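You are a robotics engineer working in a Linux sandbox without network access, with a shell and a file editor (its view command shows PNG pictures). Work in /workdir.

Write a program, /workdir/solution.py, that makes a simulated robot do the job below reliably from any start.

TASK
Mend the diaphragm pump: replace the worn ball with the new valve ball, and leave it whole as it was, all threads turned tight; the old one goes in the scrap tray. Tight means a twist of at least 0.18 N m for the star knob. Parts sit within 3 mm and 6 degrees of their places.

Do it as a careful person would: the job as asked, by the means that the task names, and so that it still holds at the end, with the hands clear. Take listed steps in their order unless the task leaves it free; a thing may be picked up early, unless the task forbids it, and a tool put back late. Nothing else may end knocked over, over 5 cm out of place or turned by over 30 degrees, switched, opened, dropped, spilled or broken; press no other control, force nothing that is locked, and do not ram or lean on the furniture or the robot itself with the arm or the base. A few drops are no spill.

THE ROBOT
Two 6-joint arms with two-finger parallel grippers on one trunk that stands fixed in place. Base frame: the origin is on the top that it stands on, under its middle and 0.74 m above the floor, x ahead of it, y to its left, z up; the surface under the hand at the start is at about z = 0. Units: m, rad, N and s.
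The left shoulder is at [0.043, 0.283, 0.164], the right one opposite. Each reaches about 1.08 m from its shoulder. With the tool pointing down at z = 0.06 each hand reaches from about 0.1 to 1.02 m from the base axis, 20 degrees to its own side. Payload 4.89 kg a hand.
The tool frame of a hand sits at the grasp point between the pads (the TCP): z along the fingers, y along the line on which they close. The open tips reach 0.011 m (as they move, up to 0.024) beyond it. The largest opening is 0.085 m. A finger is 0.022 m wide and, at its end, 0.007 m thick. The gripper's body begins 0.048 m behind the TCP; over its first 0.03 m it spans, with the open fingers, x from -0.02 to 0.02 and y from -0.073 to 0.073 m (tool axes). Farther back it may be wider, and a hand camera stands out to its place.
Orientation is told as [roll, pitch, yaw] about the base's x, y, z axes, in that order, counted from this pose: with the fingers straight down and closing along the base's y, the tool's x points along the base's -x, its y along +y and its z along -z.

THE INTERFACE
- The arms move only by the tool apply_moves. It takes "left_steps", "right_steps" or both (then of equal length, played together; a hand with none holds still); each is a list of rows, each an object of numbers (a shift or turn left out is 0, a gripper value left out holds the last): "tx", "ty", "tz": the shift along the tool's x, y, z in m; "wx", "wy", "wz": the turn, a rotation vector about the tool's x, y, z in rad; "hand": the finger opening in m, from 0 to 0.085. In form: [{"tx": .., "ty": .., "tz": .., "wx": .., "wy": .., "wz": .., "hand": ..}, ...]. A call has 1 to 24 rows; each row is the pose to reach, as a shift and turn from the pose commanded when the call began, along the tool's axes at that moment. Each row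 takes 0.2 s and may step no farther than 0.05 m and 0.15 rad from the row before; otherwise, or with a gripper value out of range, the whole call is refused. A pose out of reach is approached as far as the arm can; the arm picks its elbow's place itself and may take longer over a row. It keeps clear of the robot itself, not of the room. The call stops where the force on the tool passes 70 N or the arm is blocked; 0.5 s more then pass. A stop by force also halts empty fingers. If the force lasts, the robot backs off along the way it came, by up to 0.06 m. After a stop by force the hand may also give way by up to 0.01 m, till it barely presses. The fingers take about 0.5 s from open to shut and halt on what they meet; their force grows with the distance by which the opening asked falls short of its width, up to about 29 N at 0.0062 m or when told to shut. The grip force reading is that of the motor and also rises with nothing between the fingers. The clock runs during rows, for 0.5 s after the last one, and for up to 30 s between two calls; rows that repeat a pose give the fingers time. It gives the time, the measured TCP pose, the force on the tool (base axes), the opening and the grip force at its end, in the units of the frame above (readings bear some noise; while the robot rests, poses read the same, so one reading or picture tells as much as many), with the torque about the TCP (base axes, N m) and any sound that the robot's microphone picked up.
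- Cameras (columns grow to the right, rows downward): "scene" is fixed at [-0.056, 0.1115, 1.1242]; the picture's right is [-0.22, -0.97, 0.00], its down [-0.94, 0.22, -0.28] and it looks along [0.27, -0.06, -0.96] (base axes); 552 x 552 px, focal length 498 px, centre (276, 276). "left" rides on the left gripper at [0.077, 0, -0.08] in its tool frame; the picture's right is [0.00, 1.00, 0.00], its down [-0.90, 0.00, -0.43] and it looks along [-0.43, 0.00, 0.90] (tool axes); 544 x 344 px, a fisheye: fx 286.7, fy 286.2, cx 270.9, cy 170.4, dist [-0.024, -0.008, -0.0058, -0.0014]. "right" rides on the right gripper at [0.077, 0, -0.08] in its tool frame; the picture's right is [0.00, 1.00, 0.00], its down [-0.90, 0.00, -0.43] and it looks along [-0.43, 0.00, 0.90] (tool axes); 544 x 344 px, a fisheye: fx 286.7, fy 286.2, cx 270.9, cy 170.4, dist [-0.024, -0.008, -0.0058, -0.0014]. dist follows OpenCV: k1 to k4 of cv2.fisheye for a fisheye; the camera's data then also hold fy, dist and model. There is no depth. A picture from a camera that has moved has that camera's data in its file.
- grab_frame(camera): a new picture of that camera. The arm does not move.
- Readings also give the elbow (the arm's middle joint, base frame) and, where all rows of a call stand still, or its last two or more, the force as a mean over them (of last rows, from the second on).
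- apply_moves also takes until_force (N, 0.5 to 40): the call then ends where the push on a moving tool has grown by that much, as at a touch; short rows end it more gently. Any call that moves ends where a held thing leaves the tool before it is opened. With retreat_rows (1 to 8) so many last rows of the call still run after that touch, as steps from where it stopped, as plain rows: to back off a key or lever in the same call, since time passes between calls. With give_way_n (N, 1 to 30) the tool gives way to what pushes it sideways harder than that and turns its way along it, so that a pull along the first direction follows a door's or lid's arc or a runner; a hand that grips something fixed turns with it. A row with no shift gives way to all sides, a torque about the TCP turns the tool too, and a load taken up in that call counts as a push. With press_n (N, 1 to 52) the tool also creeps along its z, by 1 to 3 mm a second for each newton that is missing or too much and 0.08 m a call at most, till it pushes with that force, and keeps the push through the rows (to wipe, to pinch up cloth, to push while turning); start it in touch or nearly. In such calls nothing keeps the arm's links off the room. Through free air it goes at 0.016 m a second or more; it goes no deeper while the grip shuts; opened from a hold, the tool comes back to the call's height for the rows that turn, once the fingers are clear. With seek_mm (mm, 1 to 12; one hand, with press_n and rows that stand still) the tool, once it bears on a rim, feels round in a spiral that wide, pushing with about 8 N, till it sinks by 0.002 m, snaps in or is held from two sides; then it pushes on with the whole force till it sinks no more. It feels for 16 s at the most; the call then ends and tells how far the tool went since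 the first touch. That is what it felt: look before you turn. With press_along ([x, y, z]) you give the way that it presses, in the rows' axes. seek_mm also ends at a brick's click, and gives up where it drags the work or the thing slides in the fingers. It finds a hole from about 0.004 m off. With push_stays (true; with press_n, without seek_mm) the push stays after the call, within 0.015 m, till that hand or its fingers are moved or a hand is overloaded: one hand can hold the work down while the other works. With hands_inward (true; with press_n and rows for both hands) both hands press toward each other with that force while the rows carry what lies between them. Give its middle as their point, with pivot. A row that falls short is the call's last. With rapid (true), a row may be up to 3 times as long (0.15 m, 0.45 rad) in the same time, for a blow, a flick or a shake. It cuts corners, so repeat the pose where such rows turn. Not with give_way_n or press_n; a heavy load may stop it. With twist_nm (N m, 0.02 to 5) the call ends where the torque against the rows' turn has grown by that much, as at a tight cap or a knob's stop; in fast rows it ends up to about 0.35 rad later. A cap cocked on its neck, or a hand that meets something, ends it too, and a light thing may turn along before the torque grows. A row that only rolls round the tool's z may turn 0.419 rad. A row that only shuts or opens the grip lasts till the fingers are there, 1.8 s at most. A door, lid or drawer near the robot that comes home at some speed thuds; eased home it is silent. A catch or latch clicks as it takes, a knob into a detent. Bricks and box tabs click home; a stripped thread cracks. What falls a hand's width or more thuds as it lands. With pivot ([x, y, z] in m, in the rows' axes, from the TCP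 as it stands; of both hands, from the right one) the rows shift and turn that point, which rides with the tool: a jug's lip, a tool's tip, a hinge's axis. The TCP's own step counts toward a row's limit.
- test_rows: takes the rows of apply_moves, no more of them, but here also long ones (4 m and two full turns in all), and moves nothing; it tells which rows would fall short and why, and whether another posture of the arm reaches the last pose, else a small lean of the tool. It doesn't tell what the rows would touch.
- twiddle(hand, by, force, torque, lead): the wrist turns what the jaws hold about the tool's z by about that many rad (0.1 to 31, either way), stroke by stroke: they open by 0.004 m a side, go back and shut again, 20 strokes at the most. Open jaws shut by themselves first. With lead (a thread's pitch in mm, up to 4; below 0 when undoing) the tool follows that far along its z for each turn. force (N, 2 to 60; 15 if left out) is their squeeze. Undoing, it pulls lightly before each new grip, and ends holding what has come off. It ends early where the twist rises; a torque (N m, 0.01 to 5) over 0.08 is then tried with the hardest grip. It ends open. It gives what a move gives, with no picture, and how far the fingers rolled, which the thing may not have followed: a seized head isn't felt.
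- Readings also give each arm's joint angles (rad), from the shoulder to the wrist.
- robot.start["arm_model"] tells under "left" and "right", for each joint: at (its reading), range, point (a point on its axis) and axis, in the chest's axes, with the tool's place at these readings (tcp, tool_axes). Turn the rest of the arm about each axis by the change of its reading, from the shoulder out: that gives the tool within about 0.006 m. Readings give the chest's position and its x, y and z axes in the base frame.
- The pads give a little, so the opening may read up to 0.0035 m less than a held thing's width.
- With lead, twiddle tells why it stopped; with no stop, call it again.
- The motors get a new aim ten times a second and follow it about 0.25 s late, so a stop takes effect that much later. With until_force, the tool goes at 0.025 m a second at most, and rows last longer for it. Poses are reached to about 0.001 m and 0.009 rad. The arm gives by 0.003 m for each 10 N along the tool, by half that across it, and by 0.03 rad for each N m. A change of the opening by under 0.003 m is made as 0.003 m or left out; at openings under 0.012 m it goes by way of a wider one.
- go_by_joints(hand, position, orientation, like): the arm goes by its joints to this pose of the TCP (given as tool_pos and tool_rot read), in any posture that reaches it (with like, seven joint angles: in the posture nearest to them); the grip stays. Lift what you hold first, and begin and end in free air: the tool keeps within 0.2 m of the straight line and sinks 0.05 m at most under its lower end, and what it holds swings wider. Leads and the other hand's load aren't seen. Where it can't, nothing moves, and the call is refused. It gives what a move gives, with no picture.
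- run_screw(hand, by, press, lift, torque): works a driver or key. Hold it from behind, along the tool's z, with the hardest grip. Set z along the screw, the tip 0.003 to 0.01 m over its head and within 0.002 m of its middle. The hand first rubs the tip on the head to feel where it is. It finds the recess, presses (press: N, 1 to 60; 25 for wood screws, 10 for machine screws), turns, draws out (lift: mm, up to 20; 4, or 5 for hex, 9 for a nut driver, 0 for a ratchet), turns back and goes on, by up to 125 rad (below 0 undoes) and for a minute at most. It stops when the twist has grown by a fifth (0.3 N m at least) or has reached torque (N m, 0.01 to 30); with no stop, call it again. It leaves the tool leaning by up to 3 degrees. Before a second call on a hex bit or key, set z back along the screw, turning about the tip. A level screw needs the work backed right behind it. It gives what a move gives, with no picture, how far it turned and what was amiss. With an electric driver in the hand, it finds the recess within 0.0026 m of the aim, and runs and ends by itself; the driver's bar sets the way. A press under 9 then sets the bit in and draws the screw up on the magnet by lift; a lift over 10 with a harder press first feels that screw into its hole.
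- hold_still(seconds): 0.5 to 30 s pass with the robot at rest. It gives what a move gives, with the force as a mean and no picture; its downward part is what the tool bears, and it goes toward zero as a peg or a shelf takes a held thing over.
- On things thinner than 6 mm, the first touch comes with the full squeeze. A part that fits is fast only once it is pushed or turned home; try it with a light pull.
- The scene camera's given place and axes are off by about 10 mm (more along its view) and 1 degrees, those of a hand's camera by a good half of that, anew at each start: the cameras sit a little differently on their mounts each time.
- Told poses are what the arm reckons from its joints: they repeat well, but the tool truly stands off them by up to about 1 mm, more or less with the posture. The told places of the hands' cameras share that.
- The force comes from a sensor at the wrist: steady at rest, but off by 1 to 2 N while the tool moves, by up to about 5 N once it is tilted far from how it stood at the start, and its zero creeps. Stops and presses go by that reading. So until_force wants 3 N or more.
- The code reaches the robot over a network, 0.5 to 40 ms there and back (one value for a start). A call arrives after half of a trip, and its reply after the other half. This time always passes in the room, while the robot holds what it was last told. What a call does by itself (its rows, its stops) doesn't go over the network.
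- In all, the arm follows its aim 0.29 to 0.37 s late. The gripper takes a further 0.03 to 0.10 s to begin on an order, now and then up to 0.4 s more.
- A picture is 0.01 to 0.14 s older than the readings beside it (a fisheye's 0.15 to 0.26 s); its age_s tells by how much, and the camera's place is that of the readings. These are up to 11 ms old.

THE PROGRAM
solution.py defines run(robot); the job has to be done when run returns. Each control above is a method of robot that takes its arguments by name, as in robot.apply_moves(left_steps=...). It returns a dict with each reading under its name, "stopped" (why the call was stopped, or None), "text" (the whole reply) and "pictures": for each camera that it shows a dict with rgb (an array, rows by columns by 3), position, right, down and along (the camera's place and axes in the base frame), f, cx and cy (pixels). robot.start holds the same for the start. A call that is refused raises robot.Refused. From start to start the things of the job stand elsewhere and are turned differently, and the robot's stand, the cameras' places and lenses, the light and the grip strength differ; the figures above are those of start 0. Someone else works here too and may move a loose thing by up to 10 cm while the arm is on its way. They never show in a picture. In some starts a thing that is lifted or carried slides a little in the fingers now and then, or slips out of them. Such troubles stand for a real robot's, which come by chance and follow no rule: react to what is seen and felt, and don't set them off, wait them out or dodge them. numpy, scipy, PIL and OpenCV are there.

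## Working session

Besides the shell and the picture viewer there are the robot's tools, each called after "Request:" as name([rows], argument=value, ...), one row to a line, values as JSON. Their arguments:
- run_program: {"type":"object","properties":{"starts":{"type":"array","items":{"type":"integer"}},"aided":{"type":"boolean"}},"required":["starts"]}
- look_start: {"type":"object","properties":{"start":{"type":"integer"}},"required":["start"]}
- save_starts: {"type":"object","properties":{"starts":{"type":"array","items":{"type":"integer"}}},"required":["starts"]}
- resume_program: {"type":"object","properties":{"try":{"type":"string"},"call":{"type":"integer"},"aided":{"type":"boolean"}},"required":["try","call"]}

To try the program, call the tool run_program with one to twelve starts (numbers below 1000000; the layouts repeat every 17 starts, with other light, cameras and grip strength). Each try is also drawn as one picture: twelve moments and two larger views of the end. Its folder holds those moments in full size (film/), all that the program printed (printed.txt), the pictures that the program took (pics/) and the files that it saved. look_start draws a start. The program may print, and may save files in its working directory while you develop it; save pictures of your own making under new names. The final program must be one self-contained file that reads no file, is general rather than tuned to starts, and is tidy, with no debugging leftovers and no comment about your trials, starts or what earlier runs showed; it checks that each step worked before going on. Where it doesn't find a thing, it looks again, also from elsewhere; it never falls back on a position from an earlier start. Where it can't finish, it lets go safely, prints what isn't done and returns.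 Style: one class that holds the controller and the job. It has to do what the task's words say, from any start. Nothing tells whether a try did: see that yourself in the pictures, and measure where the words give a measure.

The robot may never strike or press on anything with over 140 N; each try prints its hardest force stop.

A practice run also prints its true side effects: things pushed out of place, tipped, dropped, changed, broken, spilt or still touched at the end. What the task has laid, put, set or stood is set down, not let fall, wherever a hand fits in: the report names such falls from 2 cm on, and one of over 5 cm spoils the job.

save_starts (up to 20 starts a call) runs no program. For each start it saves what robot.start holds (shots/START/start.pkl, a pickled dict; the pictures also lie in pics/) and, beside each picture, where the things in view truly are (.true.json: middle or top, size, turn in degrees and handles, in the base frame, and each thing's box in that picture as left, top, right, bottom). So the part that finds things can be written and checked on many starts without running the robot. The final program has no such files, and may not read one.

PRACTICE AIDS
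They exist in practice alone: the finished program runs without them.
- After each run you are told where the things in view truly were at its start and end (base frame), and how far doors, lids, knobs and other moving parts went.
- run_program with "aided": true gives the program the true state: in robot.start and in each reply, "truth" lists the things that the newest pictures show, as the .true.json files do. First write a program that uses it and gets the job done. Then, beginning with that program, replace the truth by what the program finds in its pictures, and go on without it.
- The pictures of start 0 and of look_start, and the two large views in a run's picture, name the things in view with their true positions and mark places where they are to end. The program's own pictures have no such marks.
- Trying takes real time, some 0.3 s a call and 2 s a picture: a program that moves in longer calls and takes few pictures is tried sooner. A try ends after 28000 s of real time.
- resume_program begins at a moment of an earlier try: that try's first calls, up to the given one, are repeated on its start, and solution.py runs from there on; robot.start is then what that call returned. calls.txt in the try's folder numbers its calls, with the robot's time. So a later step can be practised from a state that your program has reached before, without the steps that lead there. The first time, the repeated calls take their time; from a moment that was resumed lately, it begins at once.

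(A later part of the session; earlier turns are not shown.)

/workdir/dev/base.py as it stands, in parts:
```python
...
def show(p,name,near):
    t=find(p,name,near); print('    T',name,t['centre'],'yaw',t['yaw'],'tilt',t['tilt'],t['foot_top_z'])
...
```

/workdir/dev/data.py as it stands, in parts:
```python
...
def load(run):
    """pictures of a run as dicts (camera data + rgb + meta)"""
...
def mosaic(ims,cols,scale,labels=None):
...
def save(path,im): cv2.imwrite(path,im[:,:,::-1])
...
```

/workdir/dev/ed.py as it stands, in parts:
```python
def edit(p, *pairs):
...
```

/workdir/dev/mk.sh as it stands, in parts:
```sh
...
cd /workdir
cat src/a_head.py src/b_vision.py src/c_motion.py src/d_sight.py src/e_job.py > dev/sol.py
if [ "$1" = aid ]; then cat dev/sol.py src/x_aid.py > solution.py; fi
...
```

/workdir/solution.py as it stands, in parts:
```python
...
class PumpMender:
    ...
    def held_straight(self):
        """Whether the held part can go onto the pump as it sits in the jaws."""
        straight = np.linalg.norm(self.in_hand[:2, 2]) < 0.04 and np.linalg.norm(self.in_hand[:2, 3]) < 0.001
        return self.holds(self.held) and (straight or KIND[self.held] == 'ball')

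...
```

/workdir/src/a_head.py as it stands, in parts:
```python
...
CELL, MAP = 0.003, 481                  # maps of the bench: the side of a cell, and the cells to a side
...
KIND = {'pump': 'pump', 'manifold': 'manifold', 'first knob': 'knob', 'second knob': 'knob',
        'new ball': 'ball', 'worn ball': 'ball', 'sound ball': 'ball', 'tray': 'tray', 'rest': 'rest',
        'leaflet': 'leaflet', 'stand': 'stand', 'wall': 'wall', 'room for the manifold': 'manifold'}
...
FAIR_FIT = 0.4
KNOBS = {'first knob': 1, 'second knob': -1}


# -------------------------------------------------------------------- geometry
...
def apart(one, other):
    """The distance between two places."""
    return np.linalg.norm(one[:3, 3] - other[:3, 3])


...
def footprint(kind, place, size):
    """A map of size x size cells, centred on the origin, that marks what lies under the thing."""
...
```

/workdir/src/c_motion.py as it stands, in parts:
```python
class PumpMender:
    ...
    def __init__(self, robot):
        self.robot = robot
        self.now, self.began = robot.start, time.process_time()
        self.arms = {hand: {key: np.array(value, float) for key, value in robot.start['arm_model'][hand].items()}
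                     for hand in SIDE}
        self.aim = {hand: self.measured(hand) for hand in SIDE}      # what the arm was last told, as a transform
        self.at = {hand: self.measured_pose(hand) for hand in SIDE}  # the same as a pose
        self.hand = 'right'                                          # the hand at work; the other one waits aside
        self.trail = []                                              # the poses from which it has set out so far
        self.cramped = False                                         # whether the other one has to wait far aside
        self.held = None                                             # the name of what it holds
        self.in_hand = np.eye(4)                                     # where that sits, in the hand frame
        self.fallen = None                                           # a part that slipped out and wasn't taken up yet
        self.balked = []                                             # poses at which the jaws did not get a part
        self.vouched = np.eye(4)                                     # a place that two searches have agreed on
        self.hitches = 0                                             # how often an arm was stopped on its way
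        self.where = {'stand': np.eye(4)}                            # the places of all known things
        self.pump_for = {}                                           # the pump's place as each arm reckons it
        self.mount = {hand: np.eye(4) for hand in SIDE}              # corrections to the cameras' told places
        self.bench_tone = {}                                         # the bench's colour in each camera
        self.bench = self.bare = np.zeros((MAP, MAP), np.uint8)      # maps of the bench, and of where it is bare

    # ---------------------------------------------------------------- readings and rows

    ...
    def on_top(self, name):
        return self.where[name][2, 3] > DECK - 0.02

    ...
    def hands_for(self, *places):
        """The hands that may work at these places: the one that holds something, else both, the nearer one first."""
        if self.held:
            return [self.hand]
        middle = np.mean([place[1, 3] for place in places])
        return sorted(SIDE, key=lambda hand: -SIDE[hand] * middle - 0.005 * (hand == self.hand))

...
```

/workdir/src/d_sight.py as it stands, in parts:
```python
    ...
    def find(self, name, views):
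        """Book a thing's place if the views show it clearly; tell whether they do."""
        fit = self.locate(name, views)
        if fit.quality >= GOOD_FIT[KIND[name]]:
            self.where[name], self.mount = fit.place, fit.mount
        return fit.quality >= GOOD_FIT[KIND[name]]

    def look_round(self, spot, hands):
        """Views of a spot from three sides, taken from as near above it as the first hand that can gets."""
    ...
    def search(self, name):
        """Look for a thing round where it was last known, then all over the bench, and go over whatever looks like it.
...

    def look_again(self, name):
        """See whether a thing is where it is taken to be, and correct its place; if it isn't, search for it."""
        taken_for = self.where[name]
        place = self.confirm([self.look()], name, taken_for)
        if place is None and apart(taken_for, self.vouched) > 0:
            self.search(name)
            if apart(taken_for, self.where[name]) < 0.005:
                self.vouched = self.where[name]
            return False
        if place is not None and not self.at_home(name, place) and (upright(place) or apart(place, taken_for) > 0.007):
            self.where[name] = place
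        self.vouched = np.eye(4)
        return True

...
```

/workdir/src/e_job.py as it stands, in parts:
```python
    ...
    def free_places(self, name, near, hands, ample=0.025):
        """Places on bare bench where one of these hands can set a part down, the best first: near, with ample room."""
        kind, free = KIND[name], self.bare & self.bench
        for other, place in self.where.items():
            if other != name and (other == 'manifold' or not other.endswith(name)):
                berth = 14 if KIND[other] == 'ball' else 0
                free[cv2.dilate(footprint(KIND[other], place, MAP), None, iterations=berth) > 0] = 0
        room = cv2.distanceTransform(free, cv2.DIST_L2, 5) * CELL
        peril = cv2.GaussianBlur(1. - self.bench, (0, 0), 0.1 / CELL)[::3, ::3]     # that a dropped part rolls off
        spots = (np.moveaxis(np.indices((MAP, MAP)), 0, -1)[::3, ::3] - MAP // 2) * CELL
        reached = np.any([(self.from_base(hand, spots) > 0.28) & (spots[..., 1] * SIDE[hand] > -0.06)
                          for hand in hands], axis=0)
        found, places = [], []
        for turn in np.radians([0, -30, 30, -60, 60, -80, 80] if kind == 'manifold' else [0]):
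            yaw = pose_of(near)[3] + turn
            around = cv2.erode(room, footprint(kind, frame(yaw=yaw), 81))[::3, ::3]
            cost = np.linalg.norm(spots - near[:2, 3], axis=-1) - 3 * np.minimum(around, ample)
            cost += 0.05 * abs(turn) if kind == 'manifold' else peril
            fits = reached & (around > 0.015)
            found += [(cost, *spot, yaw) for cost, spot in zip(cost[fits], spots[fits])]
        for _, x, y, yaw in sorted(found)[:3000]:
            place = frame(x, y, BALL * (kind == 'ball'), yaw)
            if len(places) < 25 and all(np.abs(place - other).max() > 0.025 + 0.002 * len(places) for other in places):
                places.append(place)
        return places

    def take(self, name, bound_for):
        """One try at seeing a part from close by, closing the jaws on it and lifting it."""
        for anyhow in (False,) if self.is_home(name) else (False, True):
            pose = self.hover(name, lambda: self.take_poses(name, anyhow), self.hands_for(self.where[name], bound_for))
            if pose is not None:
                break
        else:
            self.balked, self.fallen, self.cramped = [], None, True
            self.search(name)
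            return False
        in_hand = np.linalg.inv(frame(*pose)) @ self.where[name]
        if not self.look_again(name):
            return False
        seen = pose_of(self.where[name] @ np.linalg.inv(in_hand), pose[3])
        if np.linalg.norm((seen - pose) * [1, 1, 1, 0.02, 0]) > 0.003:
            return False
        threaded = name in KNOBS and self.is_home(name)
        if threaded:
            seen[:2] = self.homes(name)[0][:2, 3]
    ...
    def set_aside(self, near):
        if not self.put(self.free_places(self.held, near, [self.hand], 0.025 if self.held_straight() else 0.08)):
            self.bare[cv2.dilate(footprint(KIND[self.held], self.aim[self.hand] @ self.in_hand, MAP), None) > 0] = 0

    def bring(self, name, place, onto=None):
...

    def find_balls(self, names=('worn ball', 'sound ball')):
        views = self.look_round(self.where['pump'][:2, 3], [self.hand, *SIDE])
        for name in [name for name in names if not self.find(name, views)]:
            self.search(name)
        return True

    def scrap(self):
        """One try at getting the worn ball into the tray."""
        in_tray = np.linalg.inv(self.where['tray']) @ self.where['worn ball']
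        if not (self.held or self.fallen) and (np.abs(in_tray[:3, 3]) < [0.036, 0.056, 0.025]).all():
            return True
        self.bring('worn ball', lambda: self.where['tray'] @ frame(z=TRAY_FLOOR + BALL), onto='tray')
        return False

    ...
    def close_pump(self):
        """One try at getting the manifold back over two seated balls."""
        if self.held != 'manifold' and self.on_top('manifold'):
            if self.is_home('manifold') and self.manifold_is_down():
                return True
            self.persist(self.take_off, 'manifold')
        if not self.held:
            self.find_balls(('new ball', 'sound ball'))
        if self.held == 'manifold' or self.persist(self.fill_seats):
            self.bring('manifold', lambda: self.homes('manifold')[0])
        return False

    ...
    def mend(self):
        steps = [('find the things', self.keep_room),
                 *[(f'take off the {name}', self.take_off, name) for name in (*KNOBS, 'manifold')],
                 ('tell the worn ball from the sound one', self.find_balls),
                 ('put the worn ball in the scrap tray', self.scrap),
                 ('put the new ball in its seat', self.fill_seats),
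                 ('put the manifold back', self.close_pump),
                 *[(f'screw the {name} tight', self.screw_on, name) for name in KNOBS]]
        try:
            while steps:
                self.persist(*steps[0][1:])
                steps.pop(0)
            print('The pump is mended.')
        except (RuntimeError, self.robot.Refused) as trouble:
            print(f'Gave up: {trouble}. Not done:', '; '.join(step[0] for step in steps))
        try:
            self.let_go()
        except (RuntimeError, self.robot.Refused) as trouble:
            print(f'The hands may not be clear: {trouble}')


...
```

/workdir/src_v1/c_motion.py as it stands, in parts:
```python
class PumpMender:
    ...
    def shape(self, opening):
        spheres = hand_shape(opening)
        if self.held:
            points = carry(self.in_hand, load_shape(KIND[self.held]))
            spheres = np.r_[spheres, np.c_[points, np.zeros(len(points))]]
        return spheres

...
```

View /workdir/runs/027_start137/film.png

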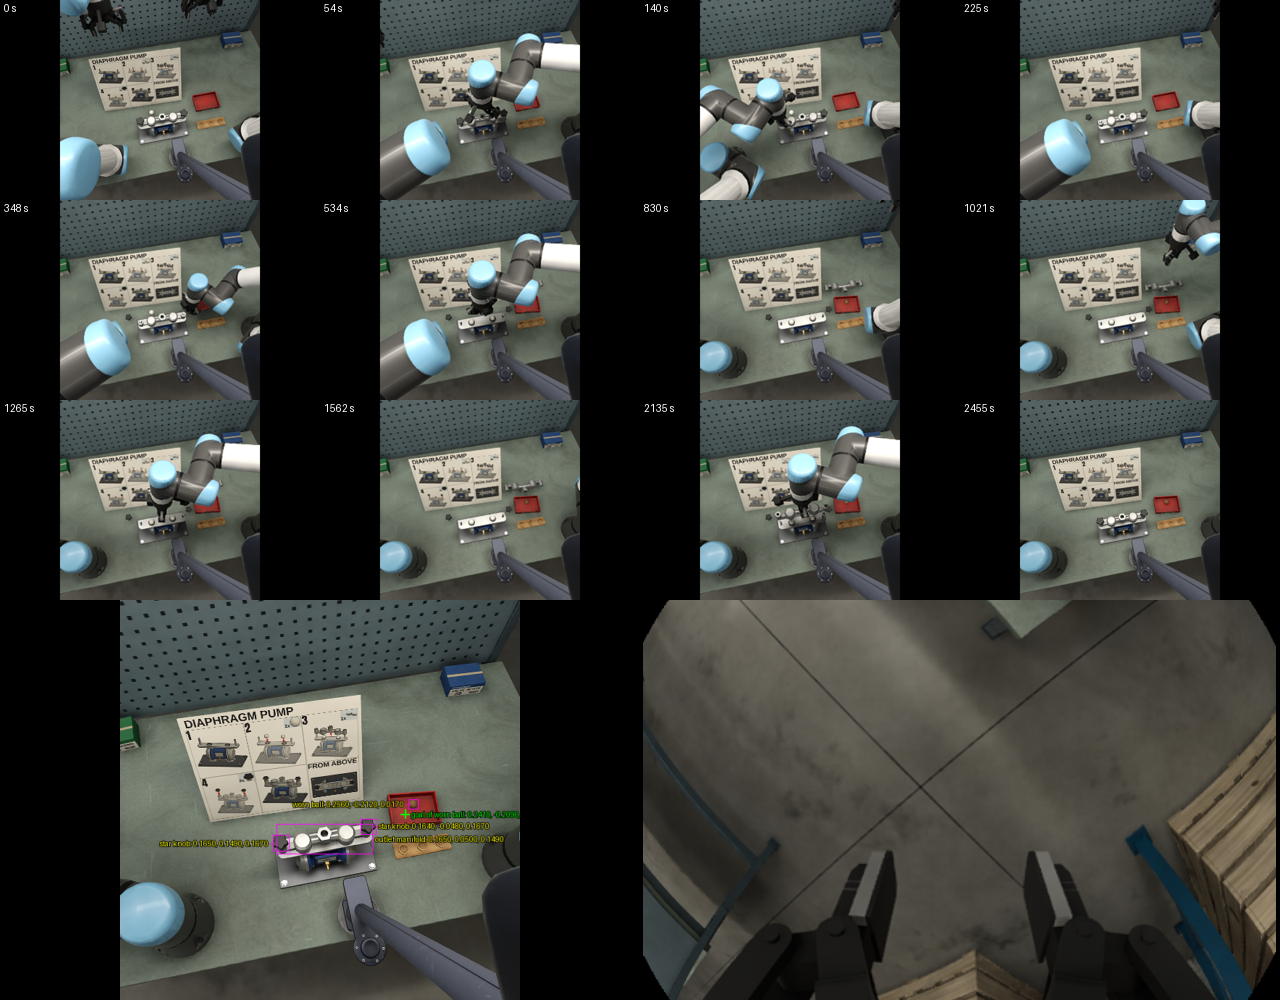

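```bash
cd /workdir/dev; python3 - <<'E'
import pickle
for m in [pickle.load(open('../runs/027_start137/meta.pkl','rb'))]:
    last={}
    for p in m:
        for t in p['truth']:
            if t['name'] in('scrap tray','outlet manifold'):
                k=(t['name'],'top' in t); v=(t.get('top') or t.get('centre'),t['yaw'],t.get('tilt'))
                if last.get(k)!=v: print(round(p['clock']),k,v); last[k]=v
E
awk '$1>1920 && $1<2030' ../runs/027_start137/log.txt | cut -c1-215 | sed -E 's/ +/ /g' | grep -v -E "hold_still|LOOK" | head -48
```

```text
6 ('outlet manifold', False) ([0.165, 0.05, 0.149], -90.0, 0)
6 ('scrap tray', True) ([0.26, -0.21, 0.004], -90.0, None)
26 ('scrap tray', False) ([0.26, -0.21, 0.014], -90.0, 0)
388 ('outlet manifold', False) ([0.387, -0.225, 0.027], -90.0, 0)
512 ('outlet manifold', False) ([0.342, -0.223, 0.021], -92.0, 90)
512 ('scrap tray', True) ([0.241, -0.209, 0.004], -97.0, None)
512 ('scrap tray', False) ([0.241, -0.209, 0.014], -97.0, 0)
1971 ('outlet manifold', False) ([0.424, -0.317, 0.027], -120.0, 0)
2028 ('outlet manifold', False) ([0.381, -0.394, 0.027], -120.0, 0)
2150 ('outlet manifold', False) ([0.165, 0.05, 0.149], -90.0, 0)
1927.5 apply_moves 10 {} right [0.1652, 0.0503, 0.2499, 3.4452, -0.004] w 0.0564 F [0.0, 0.0, 0.0] T [0.03, 0.01, 0.0] 
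1933.0 apply_moves 18 {} right [0.165, 0.0506, 0.2502, 1.349, -0.005] w 0.0564 F [-0.4, 0.1, 0.3] T [0.0, -0.06, 0.0] 
1938.4 apply_moves 18 {} right [0.1661, 0.0506, 0.2501, -0.742, 0.003] w 0.0564 F [-0.9, 0.1, -0.3] T [-0.03, -0.13, -0.04] 
1939.4 LOCATE new ball 3 1.00 [0.166, 0.001, 0.133]
1939.4 FOUND new ball [0.166, 0.001, 0.133] err [0.8, 0.9, 0.0] yaw -0.0 tilt 0/11 []
1939.4 LOCATE sound ball 3 1.00 [0.165, 0.101, 0.133]
1939.4 FOUND sound ball [0.165, 0.101, 0.133] err [0.4, 0.9, 0.0] yaw -0.0 tilt 0/0 []
1939.4 STEP fill_seats ()
1943.5 apply_moves 15 {} right [0.319, -0.221, 0.0896, -0.031, -0.0] w 0.0564 F [-0.1, 0.2, 0.4] T [-0.04, -0.02, -0.01] 
1943.5 HOVER manifold right held None [0.319, -0.221, 0.029, -0.031, 0.0]
1944.5 AGAIN manifold [0.37, -0.223, 0.021] err [2.9, 0.5, 0.2] yaw 0.2 tilt 90/90 [(0.36, 0.0)]
1945.9 apply_moves 3 {} right [0.3197, -0.2213, 0.0643, -0.031, -0.0] w 0.0564 F [-0.3, 0.3, 0.0] T [-0.02, -0.04, 0.0] 
1949.0 apply_moves 12 {'until_force': 4} right [0.3197, -0.2216, 0.029, -0.031, -0.0] w 0.0564 F [-0.5, -0.3, 0.1] T [0.04, -0.09, -0.01] 
1950.1 apply_moves 1 {} right [0.3196, -0.2217, 0.0289, -0.031, -0.0] w 0.0344 F [0.3, 0.4, 0.2] T [-0.09, 0.02, 0.03] 
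1952.0 apply_moves 6 {} right [0.3195, -0.2219, 0.0886, -0.031, 0.002] w 0.0344 F [-0.5, 0.0, -3.3] T [0.0, 0.03, -0.04] 
1952.0 TAKE manifold True 
1956.3 apply_moves 14 {} right [0.4457, -0.3289, 0.0946, -0.5186, 0.955] w 0.0344 F [-0.3, 0.1, -4.3] T [0.02, 0.11, 0.03] 
1956.3 HOVER manifold right held manifold [0.403, -0.305, 0.06, -0.52, 0.96]
1957.6 apply_moves 3 {} right [0.4204, -0.3146, 0.0748, -0.5185, 0.956] w 0.0344 F [0.0, -0.3, -4.0] T [0.01, 0.08, -0.01] 
1962.5 apply_moves 21 {'until_force': 3} right [0.3984, -0.302, 0.057, -0.5185, 0.956] w 0.0344 F [0.2, 0.3, -4.2] T [-0.01, 0.12, 0.06] 
1963.6 apply_moves 1 {} right [0.3984, -0.302, 0.0569, -0.5185, 0.956] w 0.0561 F [0.1, 0.0, -1.0] T [0.0, 0.1, 0.04] 
1965.5 apply_moves 6 {} right [0.4446, -0.3288, 0.0947, -0.5185, 0.956] w 0.0561 F [-0.1, 0.6, -1.5] T [-0.03, 0.15, 0.06] 
1965.5 SEARCH manifold [0.405, -0.306, 0.004] []
1969.9 apply_moves 18 {} right [0.4058, -0.3069, 0.2499, -1.777, 0.002] w 0.0561 F [-0.4, 0.2, 0.3] T [-0.01, -0.09, -0.02] 
1975.3 apply_moves 18 {} right [0.4049, -0.3054, 0.2499, 0.321, -0.0] w 0.0561 F [-0.4, 0.4, -0.1] T [-0.04, -0.07, -0.02] 
1980.8 apply_moves 18 {} right [0.4049, -0.3062, 0.2497, 2.414, -0.003] w 0.0561 F [-0.4, -0.3, -0.3] T [0.05, -0.05, -0.02] 
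1981.8 LOCATE manifold 3 0.66 [0.425, -0.317, 0.0]
1981.8 FOUND after 3 manifold [0.425, -0.317, 0.0] err [0.9, 0.4, 0.0] yaw -0.1 tilt 0/0 [(0.69, 1.0), (0.37, -1.0)]
1981.8 PUT manifold True None
1981.8 CPU 8.2 ['look_round', '<genexpr>', 'travel', 'venture', 'follow', 'send']
1993.3 apply_moves 13 {} right [0.1656, 0.0507, 0.2505, 3.4472, -0.001] w 0.0561 F [-0.4, -0.2, 0.1] T [0.06, -0.07, 0.0] 
1998.8 apply_moves 18 {} right [0.1659, 0.0511, 0.2504, 1.349, -0.001] w 0.0561 F [-0.6, -0.3, 0.4] T [0.06, -0.09, -0.02] 
2004.2 apply_moves 18 {} right [0.1659, 0.0512, 0.2501, -0.744, -0.0] w 0.0561 F [-0.1, -0.1, -0.2] T [0.02, -0.03, -0.03] 
2005.2 LOCATE new ball 3 1.00 [0.166, 0.001, 0.133]
2005.2 FOUND new ball [0.166, 0.001, 0.133] err [0.8, 0.9, 0.0] yaw -0.0 tilt 0/11 []
2005.2 LOCATE sound ball 3 1.00 [0.165, 0.101, 0.133]
2005.2 FOUND sound ball [0.165, 0.101, 0.133] err [0.4, 0.9, 0.0] yaw -0.0 tilt 0/0 []
2005.2 STEP fill_seats ()
2010.3 apply_moves 18 {} right [0.4242, -0.3177, 0.1162, -2.098, -0.0] w 0.0561 F [-0.7, 0.0, 0.4] T [0.02, -0.09, 0.0] 
2010.3 HOVER manifold right held None [0.425, -0.317, 0.056, -2.096, 0.0]
2011.3 AGAIN manifold [0.425, -0.317, 0.0] err [0.6, -0.3, 0.0] yaw 0.2 tilt 0/0 [(0.67, 1.0)]
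2012.7 apply_moves 3 {} right [0.4249, -0.3166, 0.0904, -2.089, -0.0] w 0.0561 F [-0.7, -0.6, 0.0] T [0.08, -0.13, -0.01] 
2013.6 apply_moves 1 {} right [0.4249, -0.3174, 0.0912, -2.089, 0.002] w 0.0561 F [-0.6, -0.6, -0.1] T [0.1, -0.12, -0.02] 
2016.7 apply_moves 12 {'until_force': 4} right [0.4244, -0.3173, 0.0563, -2.089, 0.002] w 0.0561 F [-0.6, 0.0, -0.2] T [0.0, -0.08, 0.01] 
2018.2 apply_moves 1 {} right [0.4242, -0.3175, 0.0581, -2.089, 0.002] w 0.0 F [-1.9, 0.0, 6.5] T [0.0, -0.07, -0.02] 
2019.8 apply_moves 1 {} right [0.4241, -0.3175, 0.0579, -2.089, 0.002] w 0.0564 F [-0.3, 0.1, 0.3] T [-0.01, -0.07, -0.01] 
2021.7 apply_moves 6 {} right [0.424, -0.3174, 0.1158, -2.089, 0.002] w 0.0564 F [-0.7, 0.1, -0.6] T [0.0, -0.09, -0.02] 
2021.7 TAKE manifold False BALKED
```

```bash
cd /workdir/dev; cat > /tmp/e.py <<'E'
from ed import edit
edit('src/a_head.py',
("""KNOBS = {'first knob': 1, 'second knob': -1}
""","""KNOBS = {'first knob': 1, 'second knob': -1}
MOVABLE = ('tray', 'manifold', *KNOBS, 'new ball', 'worn ball', 'sound ball')
"""))
edit('src/c_motion.py',
("""        self.bench = self.bare = np.zeros((MAP, MAP), np.uint8)      # maps of the bench, and of where it is bare
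""","""        self.bench = self.bare = np.zeros((MAP, MAP), np.uint8)      # maps of the bench, and of where it is bare
        self.shunned = np.zeros((MAP, MAP), np.uint8)                # a map of where it proved bad to put a part
"""))
edit('src/d_sight.py',
("""    def look_again(self, name):""",'''    def review(self, middle, names):
        """Look round one thing and book these things anew; search for those that don't show."""
        views = self.look_round(self.where[middle][:2, 3], self.hands_for(self.where[middle]))
        for name in [name for name in names if not self.find(name, views)]:
            self.search(name)
        return True

    def look_again(self, name):'''))
edit('src/e_job.py',
("kind, free = KIND[name], self.bare & self.bench","kind, free = KIND[name], self.bare & self.bench & ~self.shunned"),
("""    def take(self, name, bound_for):
""",'''    def neighbours(self, name):
        """The other movable things that are taken to be on the bench close to a part."""
        return [other for other in MOVABLE if other != name and other in self.where and not self.on_top(other)
                and apart(self.where[other], self.where[name]) < 0.17]

    def take(self, name, bound_for):
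'''),
("""            self.search(name)
            return False
        in_hand = np.linalg""","""            self.review(name, [name, *self.neighbours(name)])
            return False
        if anyhow:
            self.shunned |= footprint(KIND[name], self.where[name], MAP)
        in_hand = np.linalg"""),
("""            self.bare[cv2.dilate(footprint(KIND[self.held], self.aim[self.hand] @ self.in_hand, MAP), None) > 0] = 0
""","""            self.shunned |= footprint(KIND[self.held], self.aim[self.hand] @ self.in_hand, MAP)
"""),
(("    def find_balls(self","    def scrap(self)"),""),
("self.find_balls(('new ball', 'sound ball'))","self.review('pump', ('new ball', 'sound ball'))"),
("self.find_balls),","self.review, 'pump', ('worn ball', 'sound ball')),"),
("""self.screw_on, name) for name in KNOBS]]
""","""self.screw_on, name) for name in KNOBS],
                 ('look into the scrap tray', self.review, 'tray', ('tray', 'worn ball')),
                 ('leave the worn ball in the scrap tray', self.scrap)]
"""))
E
PYTHONPATH=.:$PYTHONPATH python3 /tmp/e.py && ./mk.sh && cat ../src/y_drop.py && grep -n "find_balls" ../src/*.py *.py | grep -v "^sol.py" | cut -c1-120
```

```text
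# ---- development only: lets parts fall on purpose, to practise getting them back
MISS = None; WHOLE = False
class Drops(Aided):
    left = {}; countdown = None; since = None; carrying = False
    def __init__(s, robot):
        super().__init__(robot); s.rng = np.random.default_rng(int(abs(robot.start['pictures']['scene']['rgb'].sum()))); s.drops = []; s.missed = {}; s.miss = np.zeros(5)
    def venture(s, poses):
        if s.held and s.left.get(s.held, 0) > 0 and s.held_straight() and s.countdown is None:
            zs = np.array([p[2] for p in poses]); ok = np.nonzero(zs > LEAST_Z)[0]
            if len(ok) and (zs.max() > 0.15 or s.rng.random() < 0.3):
                k = int(s.rng.choice(ok)); poses = poses[:k + 2]; s.countdown = k; s.left[s.held] -= 1
        return super().venture(poses)
    def send(s, rows, **k):
        if not s.held: s.countdown = None
        if s.countdown is not None:
            if s.countdown < len(rows):
                rows[s.countdown]['hand'] = 0.056; s.countdown = None; name = s.held
                if KIND[name] == 'knob':
                    for r in rows[-2:]: r['wy'] += 0.06
                st = super().send(rows, **k); at = s.measured(s.hand) @ s.in_hand
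                s.call('hold_still', seconds=3); super().send([{'hand': 0.}]); s.dropped = (name, at); s.since = s.now['clock']
                return st or 'dropped'
            s.countdown -= len(rows)
        return super().send(rows, **k)
    def spy(s, name):
        s.robot.grab_frame(camera='scene'); s.meta.append(dict(tag='scene', cam='scene', clock=s.now['clock'], truth=s.truth, where={}, mount=s.mount))
        ts = [t for t in s.truth if t['name'] in TRUE[KIND[name]] and (t['name'] == 'worn ball') == (name == 'worn ball')]
        others = [p for n, p in s.where.items() if n != name and KIND[n] == KIND[name] and (n == 'worn ball') == (name == 'worn ball')]
        return [t for t in ts if all(np.linalg.norm(p[:3, 3] - t['centre']) > 0.03 for p in others)]
    def search(s, name):
        d, s.dropped = getattr(s, 'dropped', None), None
        if d:
            ts = s.spy(name); t = ts[0] if ts else None
            s.say('DROP', name, 'from', r3(d[1][:3, 3]), 'to', t and (r3(t['centre']), t.get('tilt'), 'way %.3f' % np.linalg.norm(d[1][:2, 3] - t['centre'][:2])), loud=True)
            if t and t['centre'][2] < -0.1: s.where.pop(name, None); raise RuntimeError('on the floor')
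        super().search(name)
    def look(s):
        if not WHOLE and s.since and s.now['clock'] - s.since > 500: s.since = None; raise RuntimeError('practice time is up')
        return super().look()
    def put_poses(s, places):
        if MISS and places and places[0][2, 3] > 0.1 and s.held not in s.missed:
            a = s.rng.uniform(0, TURN); r = s.rng.uniform(*MISS); s.missed[s.held] = s.miss = np.array([r * np.cos(a), r * np.sin(a), 0, s.rng.normal(0, 0.012) * (s.held == 'manifold'), 0])
            s.say('DONE miss', s.held, r3(s.miss))
        for c, p in super().put_poses(places): yield c, p + s.miss * (places[0][2, 3] > 0.1)
    def take(s, *a):
        s.miss = np.zeros(5); return super().take(*a)
    def attempt(s, step, *a):
        try: s.since = None; return s.persist(step, *a)
        except RuntimeError as e:
            s.say('FAILED', step.__name__, a, e, loud=True); s.since = None
            if s.held: s.let_go()
    def mend(s):
        if WHOLE: s.left = dict(LEFT); return super().mend()
        s.persist(s.keep_room); s.left = dict(LEFT)
        if 'first knob' in LEFT:
            s.where.pop('room for the manifold'); s.left = dict.fromkeys(KNOBS, 1)
            for n in [n for n in KNOBS if s.attempt(s.take_off, n)]:
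                s.left[n] = LEFT[n] - 1; s.say('DONE', n, n in s.where and s.attempt(s.screw_on, n), loud=True)
        else:
            for step in [*[(s.take_off, n) for n in (*KNOBS, 'manifold')], (s.find_balls,), (s.scrap,), (s.fill_seats,), (s.close_pump,)]:
                try: s.say('DONE', step[0].__name__, s.attempt(*step), loud=step[0].__name__ in ('close_pump', 'scrap', 'fill_seats'))
                except KeyError as e: s.say('LOST', e, loud=True)
        s.let_go()
def run(robot):
    m = Drops(robot); t = time.process_time()
    try: m.mend()
    except Exception: print(traceback.format_exc()[-900:])
    print('END %.0f' % m.now['clock'], 'cpu', round(time.process_time() - t))
../src/y_drop.py:62:            for step in [*[(s.take_off, n) for n in (*KNOBS, 'manifold')], (s.find_balls,), (s.scrap
../src/z_stat.py:27:        s.persist(s.find_balls)
q1.py:12:        ok=i>=12 and 'look_round' in p['tag'] and 'find_balls/look_round' not in p['tag']
```

```bash
cd /workdir/dev; cat > /tmp/e.py <<'E'
from ed import edit
edit('src/a_head.py',("MOVABLE = ('tray', 'manifold',","MOVABLE = ('tray', 'rest', 'manifold',"))
edit('src/y_drop.py',("(s.find_balls,)","(s.review, 'pump', ('worn ball', 'sound ball'))"),
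("if s.held and s.left.get(s.held, 0) > 0 and s.held_straight() and s.countdown is None:","if s.held and s.left.get(s.held, 0) > 0 and s.held_straight() and s.countdown is None and (not WHOLE or s.rng.random() < 0.6):"))
E
PYTHONPATH=.:$PYTHONPATH python3 /tmp/e.py && ./mk.sh drop "LEFT = {'manifold': 1, 'second knob': 1}; LEAST_Z = 0.1; LOUD = False; WHOLE = True; PATIENCE = 3000" && tail -2 ../solution.py
```

```text
    print('END %.0f' % m.now['clock'], 'cpu', round(time.process_time() - t))
LEFT = {'manifold': 1, 'second knob': 1}; LEAST_Z = 0.1; LOUD = False; WHOLE = True; PATIENCE = 3000
```

Request:
run_program(starts=[141,142,143,144,145,146,147,148,149,150,151,154], aided=true)

```text
start 141: the program ran to its end; ended at 1153 s after 743 calls; force stops 0; side effects: none; picture: runs/028_start141/film.png
truly, at the start (base frame, m): valve ball middle [0.04, 0.095, 0.013], turned -82.0 degrees; outlet manifold middle [0.165, 0.05, 0.149], turned -90.0 degrees; star knob middle [0.165, 0.147, 0.167], turned -90.0 degrees; star knob middle [0.165, -0.049, 0.167], turned -90.0 degrees; scrap tray top [0.26, -0.21, 0.004], turned -90.0 degrees; leaflet middle [0.523, 0.042, 0.133], turned -79.0 degrees
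truly, at the end (base frame, m): outlet manifold middle [0.165, 0.05, 0.149], turned -90.0 degrees; star knob middle [0.164, 0.148, 0.167], turned -140.0 degrees; star knob middle [0.164, -0.048, 0.167], turned -174.0 degrees; worn ball middle [0.259, -0.212, 0.017], turned -90.0 degrees; scrap tray top [0.26, -0.21, 0.004], turned -90.0 degrees
the second knob slipped out
the manifold slipped out
the first knob slipped out
The pump is mended.
END 1153 cpu 184

start 142: the program ran to its end; ended at 1438 s after 921 calls; force stops 0; side effects: none; picture: runs/028_start142/film.png
truly, at the start (base frame, m): valve ball middle [0.047, -0.181, 0.013], turned 46.0 degrees; outlet manifold middle [0.165, 0.05, 0.149], turned -90.0 degrees; star knob middle [0.165, 0.147, 0.167], turned -90.0 degrees; star knob middle [0.165, -0.049, 0.167], turned -90.0 degrees; scrap tray top [0.26, -0.21, 0.004], turned -90.0 degrees; leaflet middle [0.522, 0.187, 0.133], turned -90.0 degrees
truly, at the end (base frame, m): outlet manifold middle [0.165, 0.049, 0.149], turned -90.0 degrees; star knob middle [0.165, 0.147, 0.167], turned -84.0 degrees; star knob middle [0.165, -0.047, 0.167], turned 50.0 degrees; worn ball middle [0.259, -0.213, 0.017], turned -91.0 degrees; scrap tray top [0.26, -0.211, 0.004], turned -90.0 degrees; leaflet middle [0.522, 0.187, 0.133], turned -90.0 degrees
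the second knob slipped out
the manifold slipped out
the second knob slipped out
the second knob slipped out
The pump is mended.
END 1438 cpu 202

start 143: the program ran to its end; ended at 1004 s after 700 calls; force stops 0; side effects: none; picture: runs/028_start143/film.png
truly, at the start (base frame, m): valve ball middle [0.254, -0.1, 0.013], turned 118.0 degrees; outlet manifold middle [0.165, 0.05, 0.149], turned -90.0 degrees; star knob middle [0.165, 0.147, 0.167], turned -90.0 degrees; star knob middle [0.165, -0.049, 0.167], turned -90.0 degrees; scrap tray top [0.26, -0.21, 0.004], turned -90.0 degrees; leaflet middle [0.522, -0.026, 0.133], turned -76.0 degrees; valve seats carton middle [0.63, -0.48, 0.025], turned -93.0 degrees
truly, at the end (base frame, m): outlet manifold middle [0.165, 0.05, 0.149], turned -90.0 degrees; star knob middle [0.166, 0.148, 0.167], turned -29.0 degrees; star knob middle [0.164, -0.048, 0.167], turned 178.0 degrees; worn ball middle [0.26, -0.212, 0.017], turned -90.0 degrees; scrap tray top [0.26, -0.21, 0.004], turned -90.0 degrees
the manifold slipped out
the second knob slipped out
The pump is mended.
END 1004 cpu 85

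start 144: the program ran to its end; ended at 1557 s after 1038 calls; force stops 0; side effects: none; picture: runs/028_start144/film.png
truly, at the start (base frame, m): valve ball middle [0.253, 0.045, 0.013], turned 154.0 degrees; outlet manifold middle [0.135, -0.05, 0.149], turned 90.0 degrees; star knob middle [0.135, -0.147, 0.167], turned 90.0 degrees; star knob middle [0.135, 0.049, 0.167], turned 90.0 degrees; scrap tray top [0.04, 0.21, 0.004], turned 90.0 degrees
truly, at the end (base frame, m): outlet manifold middle [0.135, -0.05, 0.149], turned 90.0 degrees; star knob middle [0.135, -0.149, 0.167], turned -56.0 degrees; star knob middle [0.136, 0.048, 0.167], turned 1.0 degrees; worn ball middle [0.038, 0.207, 0.017], turned 30.0 degrees; scrap tray top [0.04, 0.21, 0.004], turned 90.0 degrees; diaphragms carton middle [-0.33, -0.58, 0.025], turned 95.0 degrees
the second knob slipped out
the manifold slipped out
the manifold slipped out
the second knob slipped out
The pump is mended.
END 1557 cpu 259

start 145: the program ran to its end; ended at 2491 s after 1420 calls; force stops 0; side effects: none; picture: runs/028_start145/film.png
truly, at the start (base frame, m): valve ball middle [0.337, 0.041, 0.013], turned -111.0 degrees; outlet manifold middle [0.165, 0.05, 0.149], turned -90.0 degrees; star knob middle [0.165, 0.147, 0.167], turned -90.0 degrees; star knob middle [0.165, -0.049, 0.167], turned -90.0 degrees; scrap tray top [0.26, -0.21, 0.004], turned -90.0 degrees; leaflet middle [0.49, 0.089, 0.133], turned -90.0 degrees
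truly, at the end (base frame, m): valve ball middle [0.165, 0.1, 0.133], turned -90.0 degrees; valve ball middle [0.165, 0.0, 0.133], turned -106.0 degrees; outlet manifold middle [0.375, 0.21, 0.027], turned -93.0 degrees; star knob middle [0.324, 0.198, 0.011], turned -22.0 degrees; star knob middle [0.319, -0.051, 0.014], turned -159.0 degrees; worn ball middle [0.258, -0.209, 0.017], turned -89.0 degrees; scrap tray top [0.26, -0.21, 0.004], turned -90.0 degrees
the second knob slipped out
the manifold slipped out
Gave up: it takes too long. Not done: put the manifold back; screw the first knob tight; screw the second knob tight; look into the scrap tray; leave the worn ball in the scrap tray
END 2491 cpu 529

start 146: the program ran to its end; ended at 939 s after 670 calls; force stops 0; side effects: none; picture: runs/028_start146/film.png
truly, at the start (base frame, m): valve ball middle [0.263, -0.064, 0.013], turned 123.0 degrees; outlet manifold middle [0.165, 0.05, 0.149], turned -90.0 degrees; star knob middle [0.165, 0.147, 0.167], turned -90.0 degrees; star knob middle [0.165, -0.049, 0.167], turned -90.0 degrees; scrap tray top [0.26, -0.21, 0.004], turned -90.0 degrees; leaflet middle [0.463, 0.108, 0.133], turned -107.0 degrees
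truly, at the end (base frame, m): outlet manifold middle [0.165, 0.05, 0.149], turned 89.0 degrees; star knob middle [0.165, 0.147, 0.167], turned -103.0 degrees; star knob middle [0.166, -0.048, 0.167], turned 0.0 degrees; worn ball middle [0.259, -0.212, 0.017], turned -90.0 degrees; scrap tray top [0.26, -0.21, 0.004], turned -90.0 degrees
the manifold slipped out
The pump is mended.
END 939 cpu 69

start 147: the program ran to its end; ended at 2519 s after 1459 calls; force stops 0; side effects: none; picture: runs/028_start147/film.png
truly, at the start (base frame, m): valve ball middle [0.228, 0.176, 0.013], turned 155.0 degrees; outlet manifold middle [0.135, -0.05, 0.149], turned 90.0 degrees; star knob middle [0.135, -0.147, 0.167], turned 90.0 degrees; star knob middle [0.135, 0.049, 0.167], turned 90.0 degrees; scrap tray top [0.04, 0.21, 0.004], turned 90.0 degrees
truly, at the end (base frame, m): valve ball middle [0.135, -0.1, 0.133], turned 90.0 degrees; valve ball middle [0.135, 0.0, 0.133], turned 170.0 degrees; outlet manifold middle [0.225, -0.048, 0.027], turned 91.0 degrees; star knob middle [0.072, 0.109, 0.011], turned 71.0 degrees; worn ball middle [0.04, 0.207, 0.017], turned 31.0 degrees; scrap tray top [0.04, 0.21, 0.004], turned 90.0 degrees; diaphragms carton middle [-0.33, -0.58, 0.025], turned 95.0 degrees
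the second knob slipped out
the manifold slipped out
Gave up: it takes too long. Not done: put the manifold back; screw the first knob tight; screw the second knob tight; look into the scrap tray; leave the worn ball in the scrap tray
END 2519 cpu 498

start 148: the program ran to its end; ended at 2355 s after 1244 calls; force stops 0; side effects: none; picture: runs/028_start148/film.png
truly, at the start (base frame, m): valve ball middle [0.251, 0.079, 0.013], turned 27.0 degrees; outlet manifold middle [0.165, 0.05, 0.149], turned -90.0 degrees; star knob middle [0.165, 0.147, 0.167], turned -90.0 degrees; star knob middle [0.165, -0.049, 0.167], turned -90.0 degrees; scrap tray top [0.26, -0.21, 0.004], turned -90.0 degrees; leaflet middle [0.424, 0.146, 0.133], turned -78.0 degrees; scrap tray middle [0.26, -0.21, 0.014], turned -90.0 degrees
truly, at the end (base frame, m): valve ball middle [0.165, 0.1, 0.133], turned -90.0 degrees; valve ball middle [0.165, 0.0, 0.133], turned -14.0 degrees; outlet manifold middle [0.29, 0.244, 0.027], turned -70.0 degrees; star knob middle [0.251, 0.208, 0.013], turned -31.0 degrees; star knob middle [0.197, -0.159, 0.011], turned 78.0 degrees; worn ball middle [0.259, -0.212, 0.017], turned -91.0 degrees; scrap tray top [0.26, -0.21, 0.004], turned -90.0 degrees
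the first knob slipped out
the second knob slipped out
the manifold slipped out
the manifold slipped out
Gave up: it takes too long. Not done: put the manifold back; screw the first knob tight; screw the second knob tight; look into the scrap tray; leave the worn ball in the scrap tray
END 2355 cpu 659

start 149: the program ran to its end; ended at 1037 s after 692 calls; force stops 0; side effects: none; picture: runs/028_start149/film.png
truly, at the start (base frame, m): valve ball middle [0.068, -0.143, 0.013], turned -35.0 degrees; outlet manifold middle [0.165, 0.05, 0.149], turned -90.0 degrees; star knob middle [0.165, 0.147, 0.167], turned -90.0 degrees; star knob middle [0.165, -0.049, 0.167], turned -90.0 degrees; scrap tray top [0.26, -0.21, 0.004], turned -90.0 degrees; leaflet middle [0.461, 0.079, 0.133], turned -89.0 degrees
truly, at the end (base frame, m): outlet manifold middle [0.165, 0.05, 0.149], turned -90.0 degrees; star knob middle [0.165, 0.147, 0.167], turned -63.0 degrees; star knob middle [0.165, -0.049, 0.167], turned -108.0 degrees; worn ball middle [0.26, -0.206, 0.017], turned -91.0 degrees; scrap tray top [0.26, -0.212, 0.004], turned -89.0 degrees
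the second knob slipped out
The pump is mended.
END 1037 cpu 90

start 150: the program ran to its end; ended at 1892 s after 1226 calls; force stops 1, the hardest at 71 N; side effects: none; picture: runs/028_start150/film.png
truly, at the start (base frame, m): valve ball middle [0.288, -0.052, 0.013], turned -60.0 degrees; outlet manifold middle [0.135, -0.05, 0.149], turned 90.0 degrees; star knob middle [0.135, -0.147, 0.167], turned 90.0 degrees; star knob middle [0.135, 0.049, 0.167], turned 90.0 degrees; scrap tray top [0.04, 0.21, 0.004], turned 90.0 degrees
truly, at the end (base frame, m): outlet manifold middle [0.135, -0.05, 0.149], turned 90.0 degrees; star knob middle [0.135, -0.149, 0.167], turned -73.0 degrees; star knob middle [0.136, 0.048, 0.167], turned 2.0 degrees; worn ball middle [0.041, 0.212, 0.017], turned 30.0 degrees; scrap tray top [0.04, 0.21, 0.004], turned 90.0 degrees; diaphragms carton middle [-0.33, -0.58, 0.025], turned 95.0 degrees
the manifold slipped out
the second knob slipped out
The pump is mended.
END 1892 cpu 279

start 151: the program ran to its end; ended at 1318 s after 889 calls; force stops 0; side effects: none; picture: runs/028_start151/film.png
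truly, at the start (base frame, m): valve ball middle [0.257, -0.148, 0.013], turned -97.0 degrees; outlet manifold middle [0.135, -0.05, 0.149], turned 90.0 degrees; star knob middle [0.135, -0.147, 0.167], turned 90.0 degrees; star knob middle [0.135, 0.049, 0.167], turned 90.0 degrees; scrap tray top [0.04, 0.21, 0.004], turned 90.0 degrees
truly, at the end (base frame, m): outlet manifold middle [0.135, -0.05, 0.149], turned 90.0 degrees; star knob middle [0.135, -0.147, 0.167], turned 101.0 degrees; star knob middle [0.136, 0.048, 0.167], turned 2.0 degrees; worn ball middle [0.04, 0.213, 0.017], turned 29.0 degrees; scrap tray top [0.04, 0.21, 0.004], turned 90.0 degrees; diaphragms carton middle [-0.33, -0.58, 0.025], turned 95.0 degrees
the manifold slipped out
the second knob slipped out
The pump is mended.
END 1318 cpu 230

start 154: the program ran to its end; ended at 2640 s after 1342 calls; force stops 0; side effects: none; picture: runs/028_start154/film.png
truly, at the start (base frame, m): valve ball middle [0.255, 0.09, 0.013], turned -129.0 degrees; outlet manifold middle [0.165, 0.05, 0.149], turned -90.0 degrees; star knob middle [0.165, 0.147, 0.167], turned -90.0 degrees; star knob middle [0.165, -0.049, 0.167], turned -90.0 degrees; scrap tray top [0.26, -0.21, 0.004], turned -90.0 degrees; leaflet middle [0.402, 0.121, 0.133], turned -92.0 degrees; diaphragms carton middle [0.63, 0.58, 0.025], turned -85.0 degrees; scrap tray middle [0.26, -0.21, 0.014], turned -90.0 degrees
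truly, at the end (base frame, m): valve ball middle [0.165, 0.1, 0.133], turned -90.0 degrees; valve ball middle [0.165, 0.0, 0.133], turned -88.0 degrees; outlet manifold middle [0.333, -0.117, 0.021], turned -15.0 degrees; star knob middle [0.251, 0.216, 0.011], turned 109.0 degrees; star knob middle [0.07, -0.127, 0.013], turned -94.0 degrees; worn ball middle [0.258, -0.212, 0.017], turned -91.0 degrees; scrap tray top [0.26, -0.21, 0.004], turned -90.0 degrees
the second knob slipped out
the manifold slipped out
Gave up: it takes too long. Not done: put the manifold back; screw the first knob tight; screw the second knob tight; look into the scrap tray; leave the worn ball in the scrap tray
END 2640 cpu 390
```

```bash
cd /workdir/dev; for s in 145 147 148 154; do echo == $s; grep -E " (DROP|HOVER manifold|FOUND.* manifold|AGAIN manifold)" ../runs/028_start$s/log.txt | awk '$1>300' | head -8 | cut -c1-150; done; echo; grep -B14 -A3 -E "STOP.*(force|N)" ../runs/028_start150/log.txt | grep -v -E "hold_still|LOOK" | sed -E 's/ +/ /g' | cut -c1-230 | tail -22
python3 - <<'E'
from data import *
ims=[cv2.imread(sorted(glob.glob(f'../runs/028_start{s}/film/*.png'))[-1])[:,:,::-1] for s in (145,147,148,154)]
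save('../v/t5.png',mosaic(ims,4,380/ims[0].shape[0],[145,147,148,154]))
E
```

```text
== 145
 333.5 DROP second knob from [0.206, -0.047, 0.189] to ([0.319, -0.051, 0.014], 49, 'way 0.113')
 405.4 HOVER manifold left held None [0.164, 0.048, 0.178, 1.57, 0.0]
 406.4 AGAIN manifold [0.164, 0.048, 0.122] err [-1.4, -1.7, 0.0] yaw -0.1 tilt 0/0 []
 421.2 DROP manifold from [0.225, 0.116, 0.182] to ([0.375, 0.21, 0.027], 0, 'way 0.177')
 497.6 FOUND after 12 manifold [0.374, 0.208, 0.0] err [-1.1, -1.9, 0.0] yaw -0.1 tilt 0/0 [(0.66, 1.0), (0.42, -0.1)]
 622.8 HOVER manifold right held None None
 622.8 HOVER manifold right held None None
 646.1 FOUND manifold [0.374, 0.209, 0.0] err [-1.0, -1.3, 0.0] yaw 0.0 tilt 0/0 [(0.66, 1.0), (0.27, 0.7)]
== 147
 344.5 DROP second knob from [0.08, -0.137, 0.189] to ([-0.074, -0.021, 0.016], 90, 'way 0.192')
 534.4 HOVER manifold right held None [0.135, -0.05, 0.178, 1.57, 0.0]
 535.4 AGAIN manifold [0.135, -0.05, 0.122] err [-0.2, 0.3, 0.0] yaw -0.0 tilt 0/0 []
 551.4 DROP manifold from [0.224, -0.049, 0.114] to ([0.225, -0.048, 0.027], 0, 'way 0.002')
 567.4 FOUND after 3 manifold [0.225, -0.048, 0.0] err [-0.3, -0.4, 0.0] yaw -0.2 tilt 0/0 [(0.75, 1.0), (0.51, 0.0)]
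 695.3 HOVER manifold left held None None
 695.3 HOVER manifold left held None None
 718.2 FOUND manifold [0.225, -0.048, 0.0] err [-0.3, -0.4, 0.0] yaw -0.2 tilt 0/0 [(0.78, 1.0), (0.49, -1.0)]
== 148
 343.6 DROP second knob from [0.227, -0.1, 0.189] to ([0.197, -0.159, 0.011], 180, 'way 0.067')
 391.9 HOVER manifold right held None [0.166, 0.051, 0.178, -1.57, 0.0]
 415.1 FOUND after 3 manifold [0.165, 0.051, 0.122] err [0.1, 0.9, 0.0] yaw 0.0 tilt 0/0 []
 420.6 HOVER manifold left held None [0.165, 0.051, 0.178, -1.571, 0.0]
 421.6 AGAIN manifold [0.165, 0.051, 0.122] err [0.1, 0.9, 0.0] yaw 0.0 tilt 0/0 []
 445.2 FOUND after 3 manifold [0.165, 0.051, 0.122] err [0.1, 0.9, 0.0] yaw 0.0 tilt 0/0 []
 448.8 HOVER manifold left held None [0.165, 0.051, 0.178, 1.571, 0.0]
 449.9 AGAIN manifold [0.165, 0.051, 0.122] err [0.1, 0.9, 0.0] yaw 0.0 tilt 0/0 []
== 154
 349.1 DROP second knob from [0.209, -0.08, 0.188] to ([0.07, -0.127, 0.013], 56, 'way 0.147')
 390.6 HOVER manifold right held None [0.166, 0.049, 0.178, 1.573, 0.0]
 391.6 AGAIN manifold [0.166, 0.049, 0.122] err [0.5, -0.6, 0.0] yaw 0.1 tilt 0/0 []
 411.0 HOVER manifold right held manifold [0.387, -0.225, 0.056, 1.573, 0.0]
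 421.9 AGAIN manifold [0.387, -0.224, 0.0] err [0.0, -0.4, 0.0] yaw 0.1 tilt 0/0 [(0.5, 1.0)]
 553.7 HOVER manifold right held None [0.387, -0.224, 0.056, -1.569, 0.0]
 554.7 AGAIN manifold [0.388, -0.225, 0.0] err [0.7, -0.7, 0.0] yaw 0.1 tilt 0/0 [(0.74, 1.0)]
 572.5 DROP manifold from [0.359, -0.144, 0.232] to ([0.333, -0.117, 0.021], 90, 'way 0.037')

 719.6 LOCATE new ball 3 1.00 [0.134, 0.0, 0.133]
 719.6 FOUND new ball [0.134, 0.0, 0.133] err [-0.8, 0.2, 0.0] yaw 0.0 tilt 0/6 []
 719.6 LOCATE sound ball 3 1.00 [0.134, -0.1, 0.133]
 719.6 FOUND sound ball [0.134, -0.1, 0.133] err [-1.1, 0.2, 0.0] yaw 0.0 tilt 0/0 []
 719.6 STEP fill_seats ()
 719.6 NOT IN REACH [-0.097, -0.188, 0.022, 3.093, -0.349] t: row 5 (row 5: the arm would meet the robot's body; short by 0.026 m and 0.0 rad; no clear posture reaches the last pose f
 719.6 NOT IN REACH [-0.097, -0.188, 0.022, -0.049, 0.349] t: row 8 (row 8: the arm would meet the robot's body; short by 0.026 m and 0.0 rad; no clear posture reaches the last pose f
 725.2 apply_moves 16 {} right [-0.0991, -0.1882, 0.0851, 3.091, 0.002] w 0.0573 F [-1.4, 0.5, 0.2] T [-0.11, -0.15, 0.02] 
 725.2 HOVER manifold right held None [-0.099, -0.188, 0.025, 3.093, 0.0]
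 726.2 AGAIN manifold [-0.095, -0.188, 0.054] err [-0.8, -0.1, 0.0] yaw -0.8 tilt 180/180 [(0.04, -1.0)]
 728.4 apply_moves 3 {} right [-0.0988, -0.1856, 0.0732, 3.093, -0.0] w 0.0589 F [-1.0, -6.6, 39.8] T [-0.26, -0.09, 0.0] 
 729.7 apply_moves 2 {} right [-0.0991, -0.1849, 0.0739, 3.091, -0.0] w 0.0557 F [-1.4, 1.3, 5.8] T [-0.11, -0.16, 0.02] stopped in row 2 (right hand): the force on the tool passed its limit at 71 N (the readings are from after th
 729.7 STOP stopped in row 2 (right hand): the force on the tool passed its limit at 71 N (the readings are from after the [-0.099, -0.185, 0.074, 3.091, -0.0]
 731.6 apply_moves 2 {} right [-0.0987, -0.186, 0.0698, 3.091, -0.003] w 0.0688 F [-2.0, -0.5, 32.1] T [-0.13, -0.26, -0.02] 
 732.4 apply_moves 15 {'until_force': 4} right [-0.0986, -0.1854, 0.0743, 3.091, -0.0] w 0.0525 F [-1.7, 2.5, 9.3] T [-0.13, -0.15, 0.02] stopped in row 1 (right hand): the force on the tool changed by as much as was asked; the co
 734.0 apply_moves 1 {} right [-0.0987, -0.1874, 0.0736, 3.091, -0.004] w 0.0563 F [-3.2, -0.2, 12.7] T [-0.29, -0.09, 0.0] 
```

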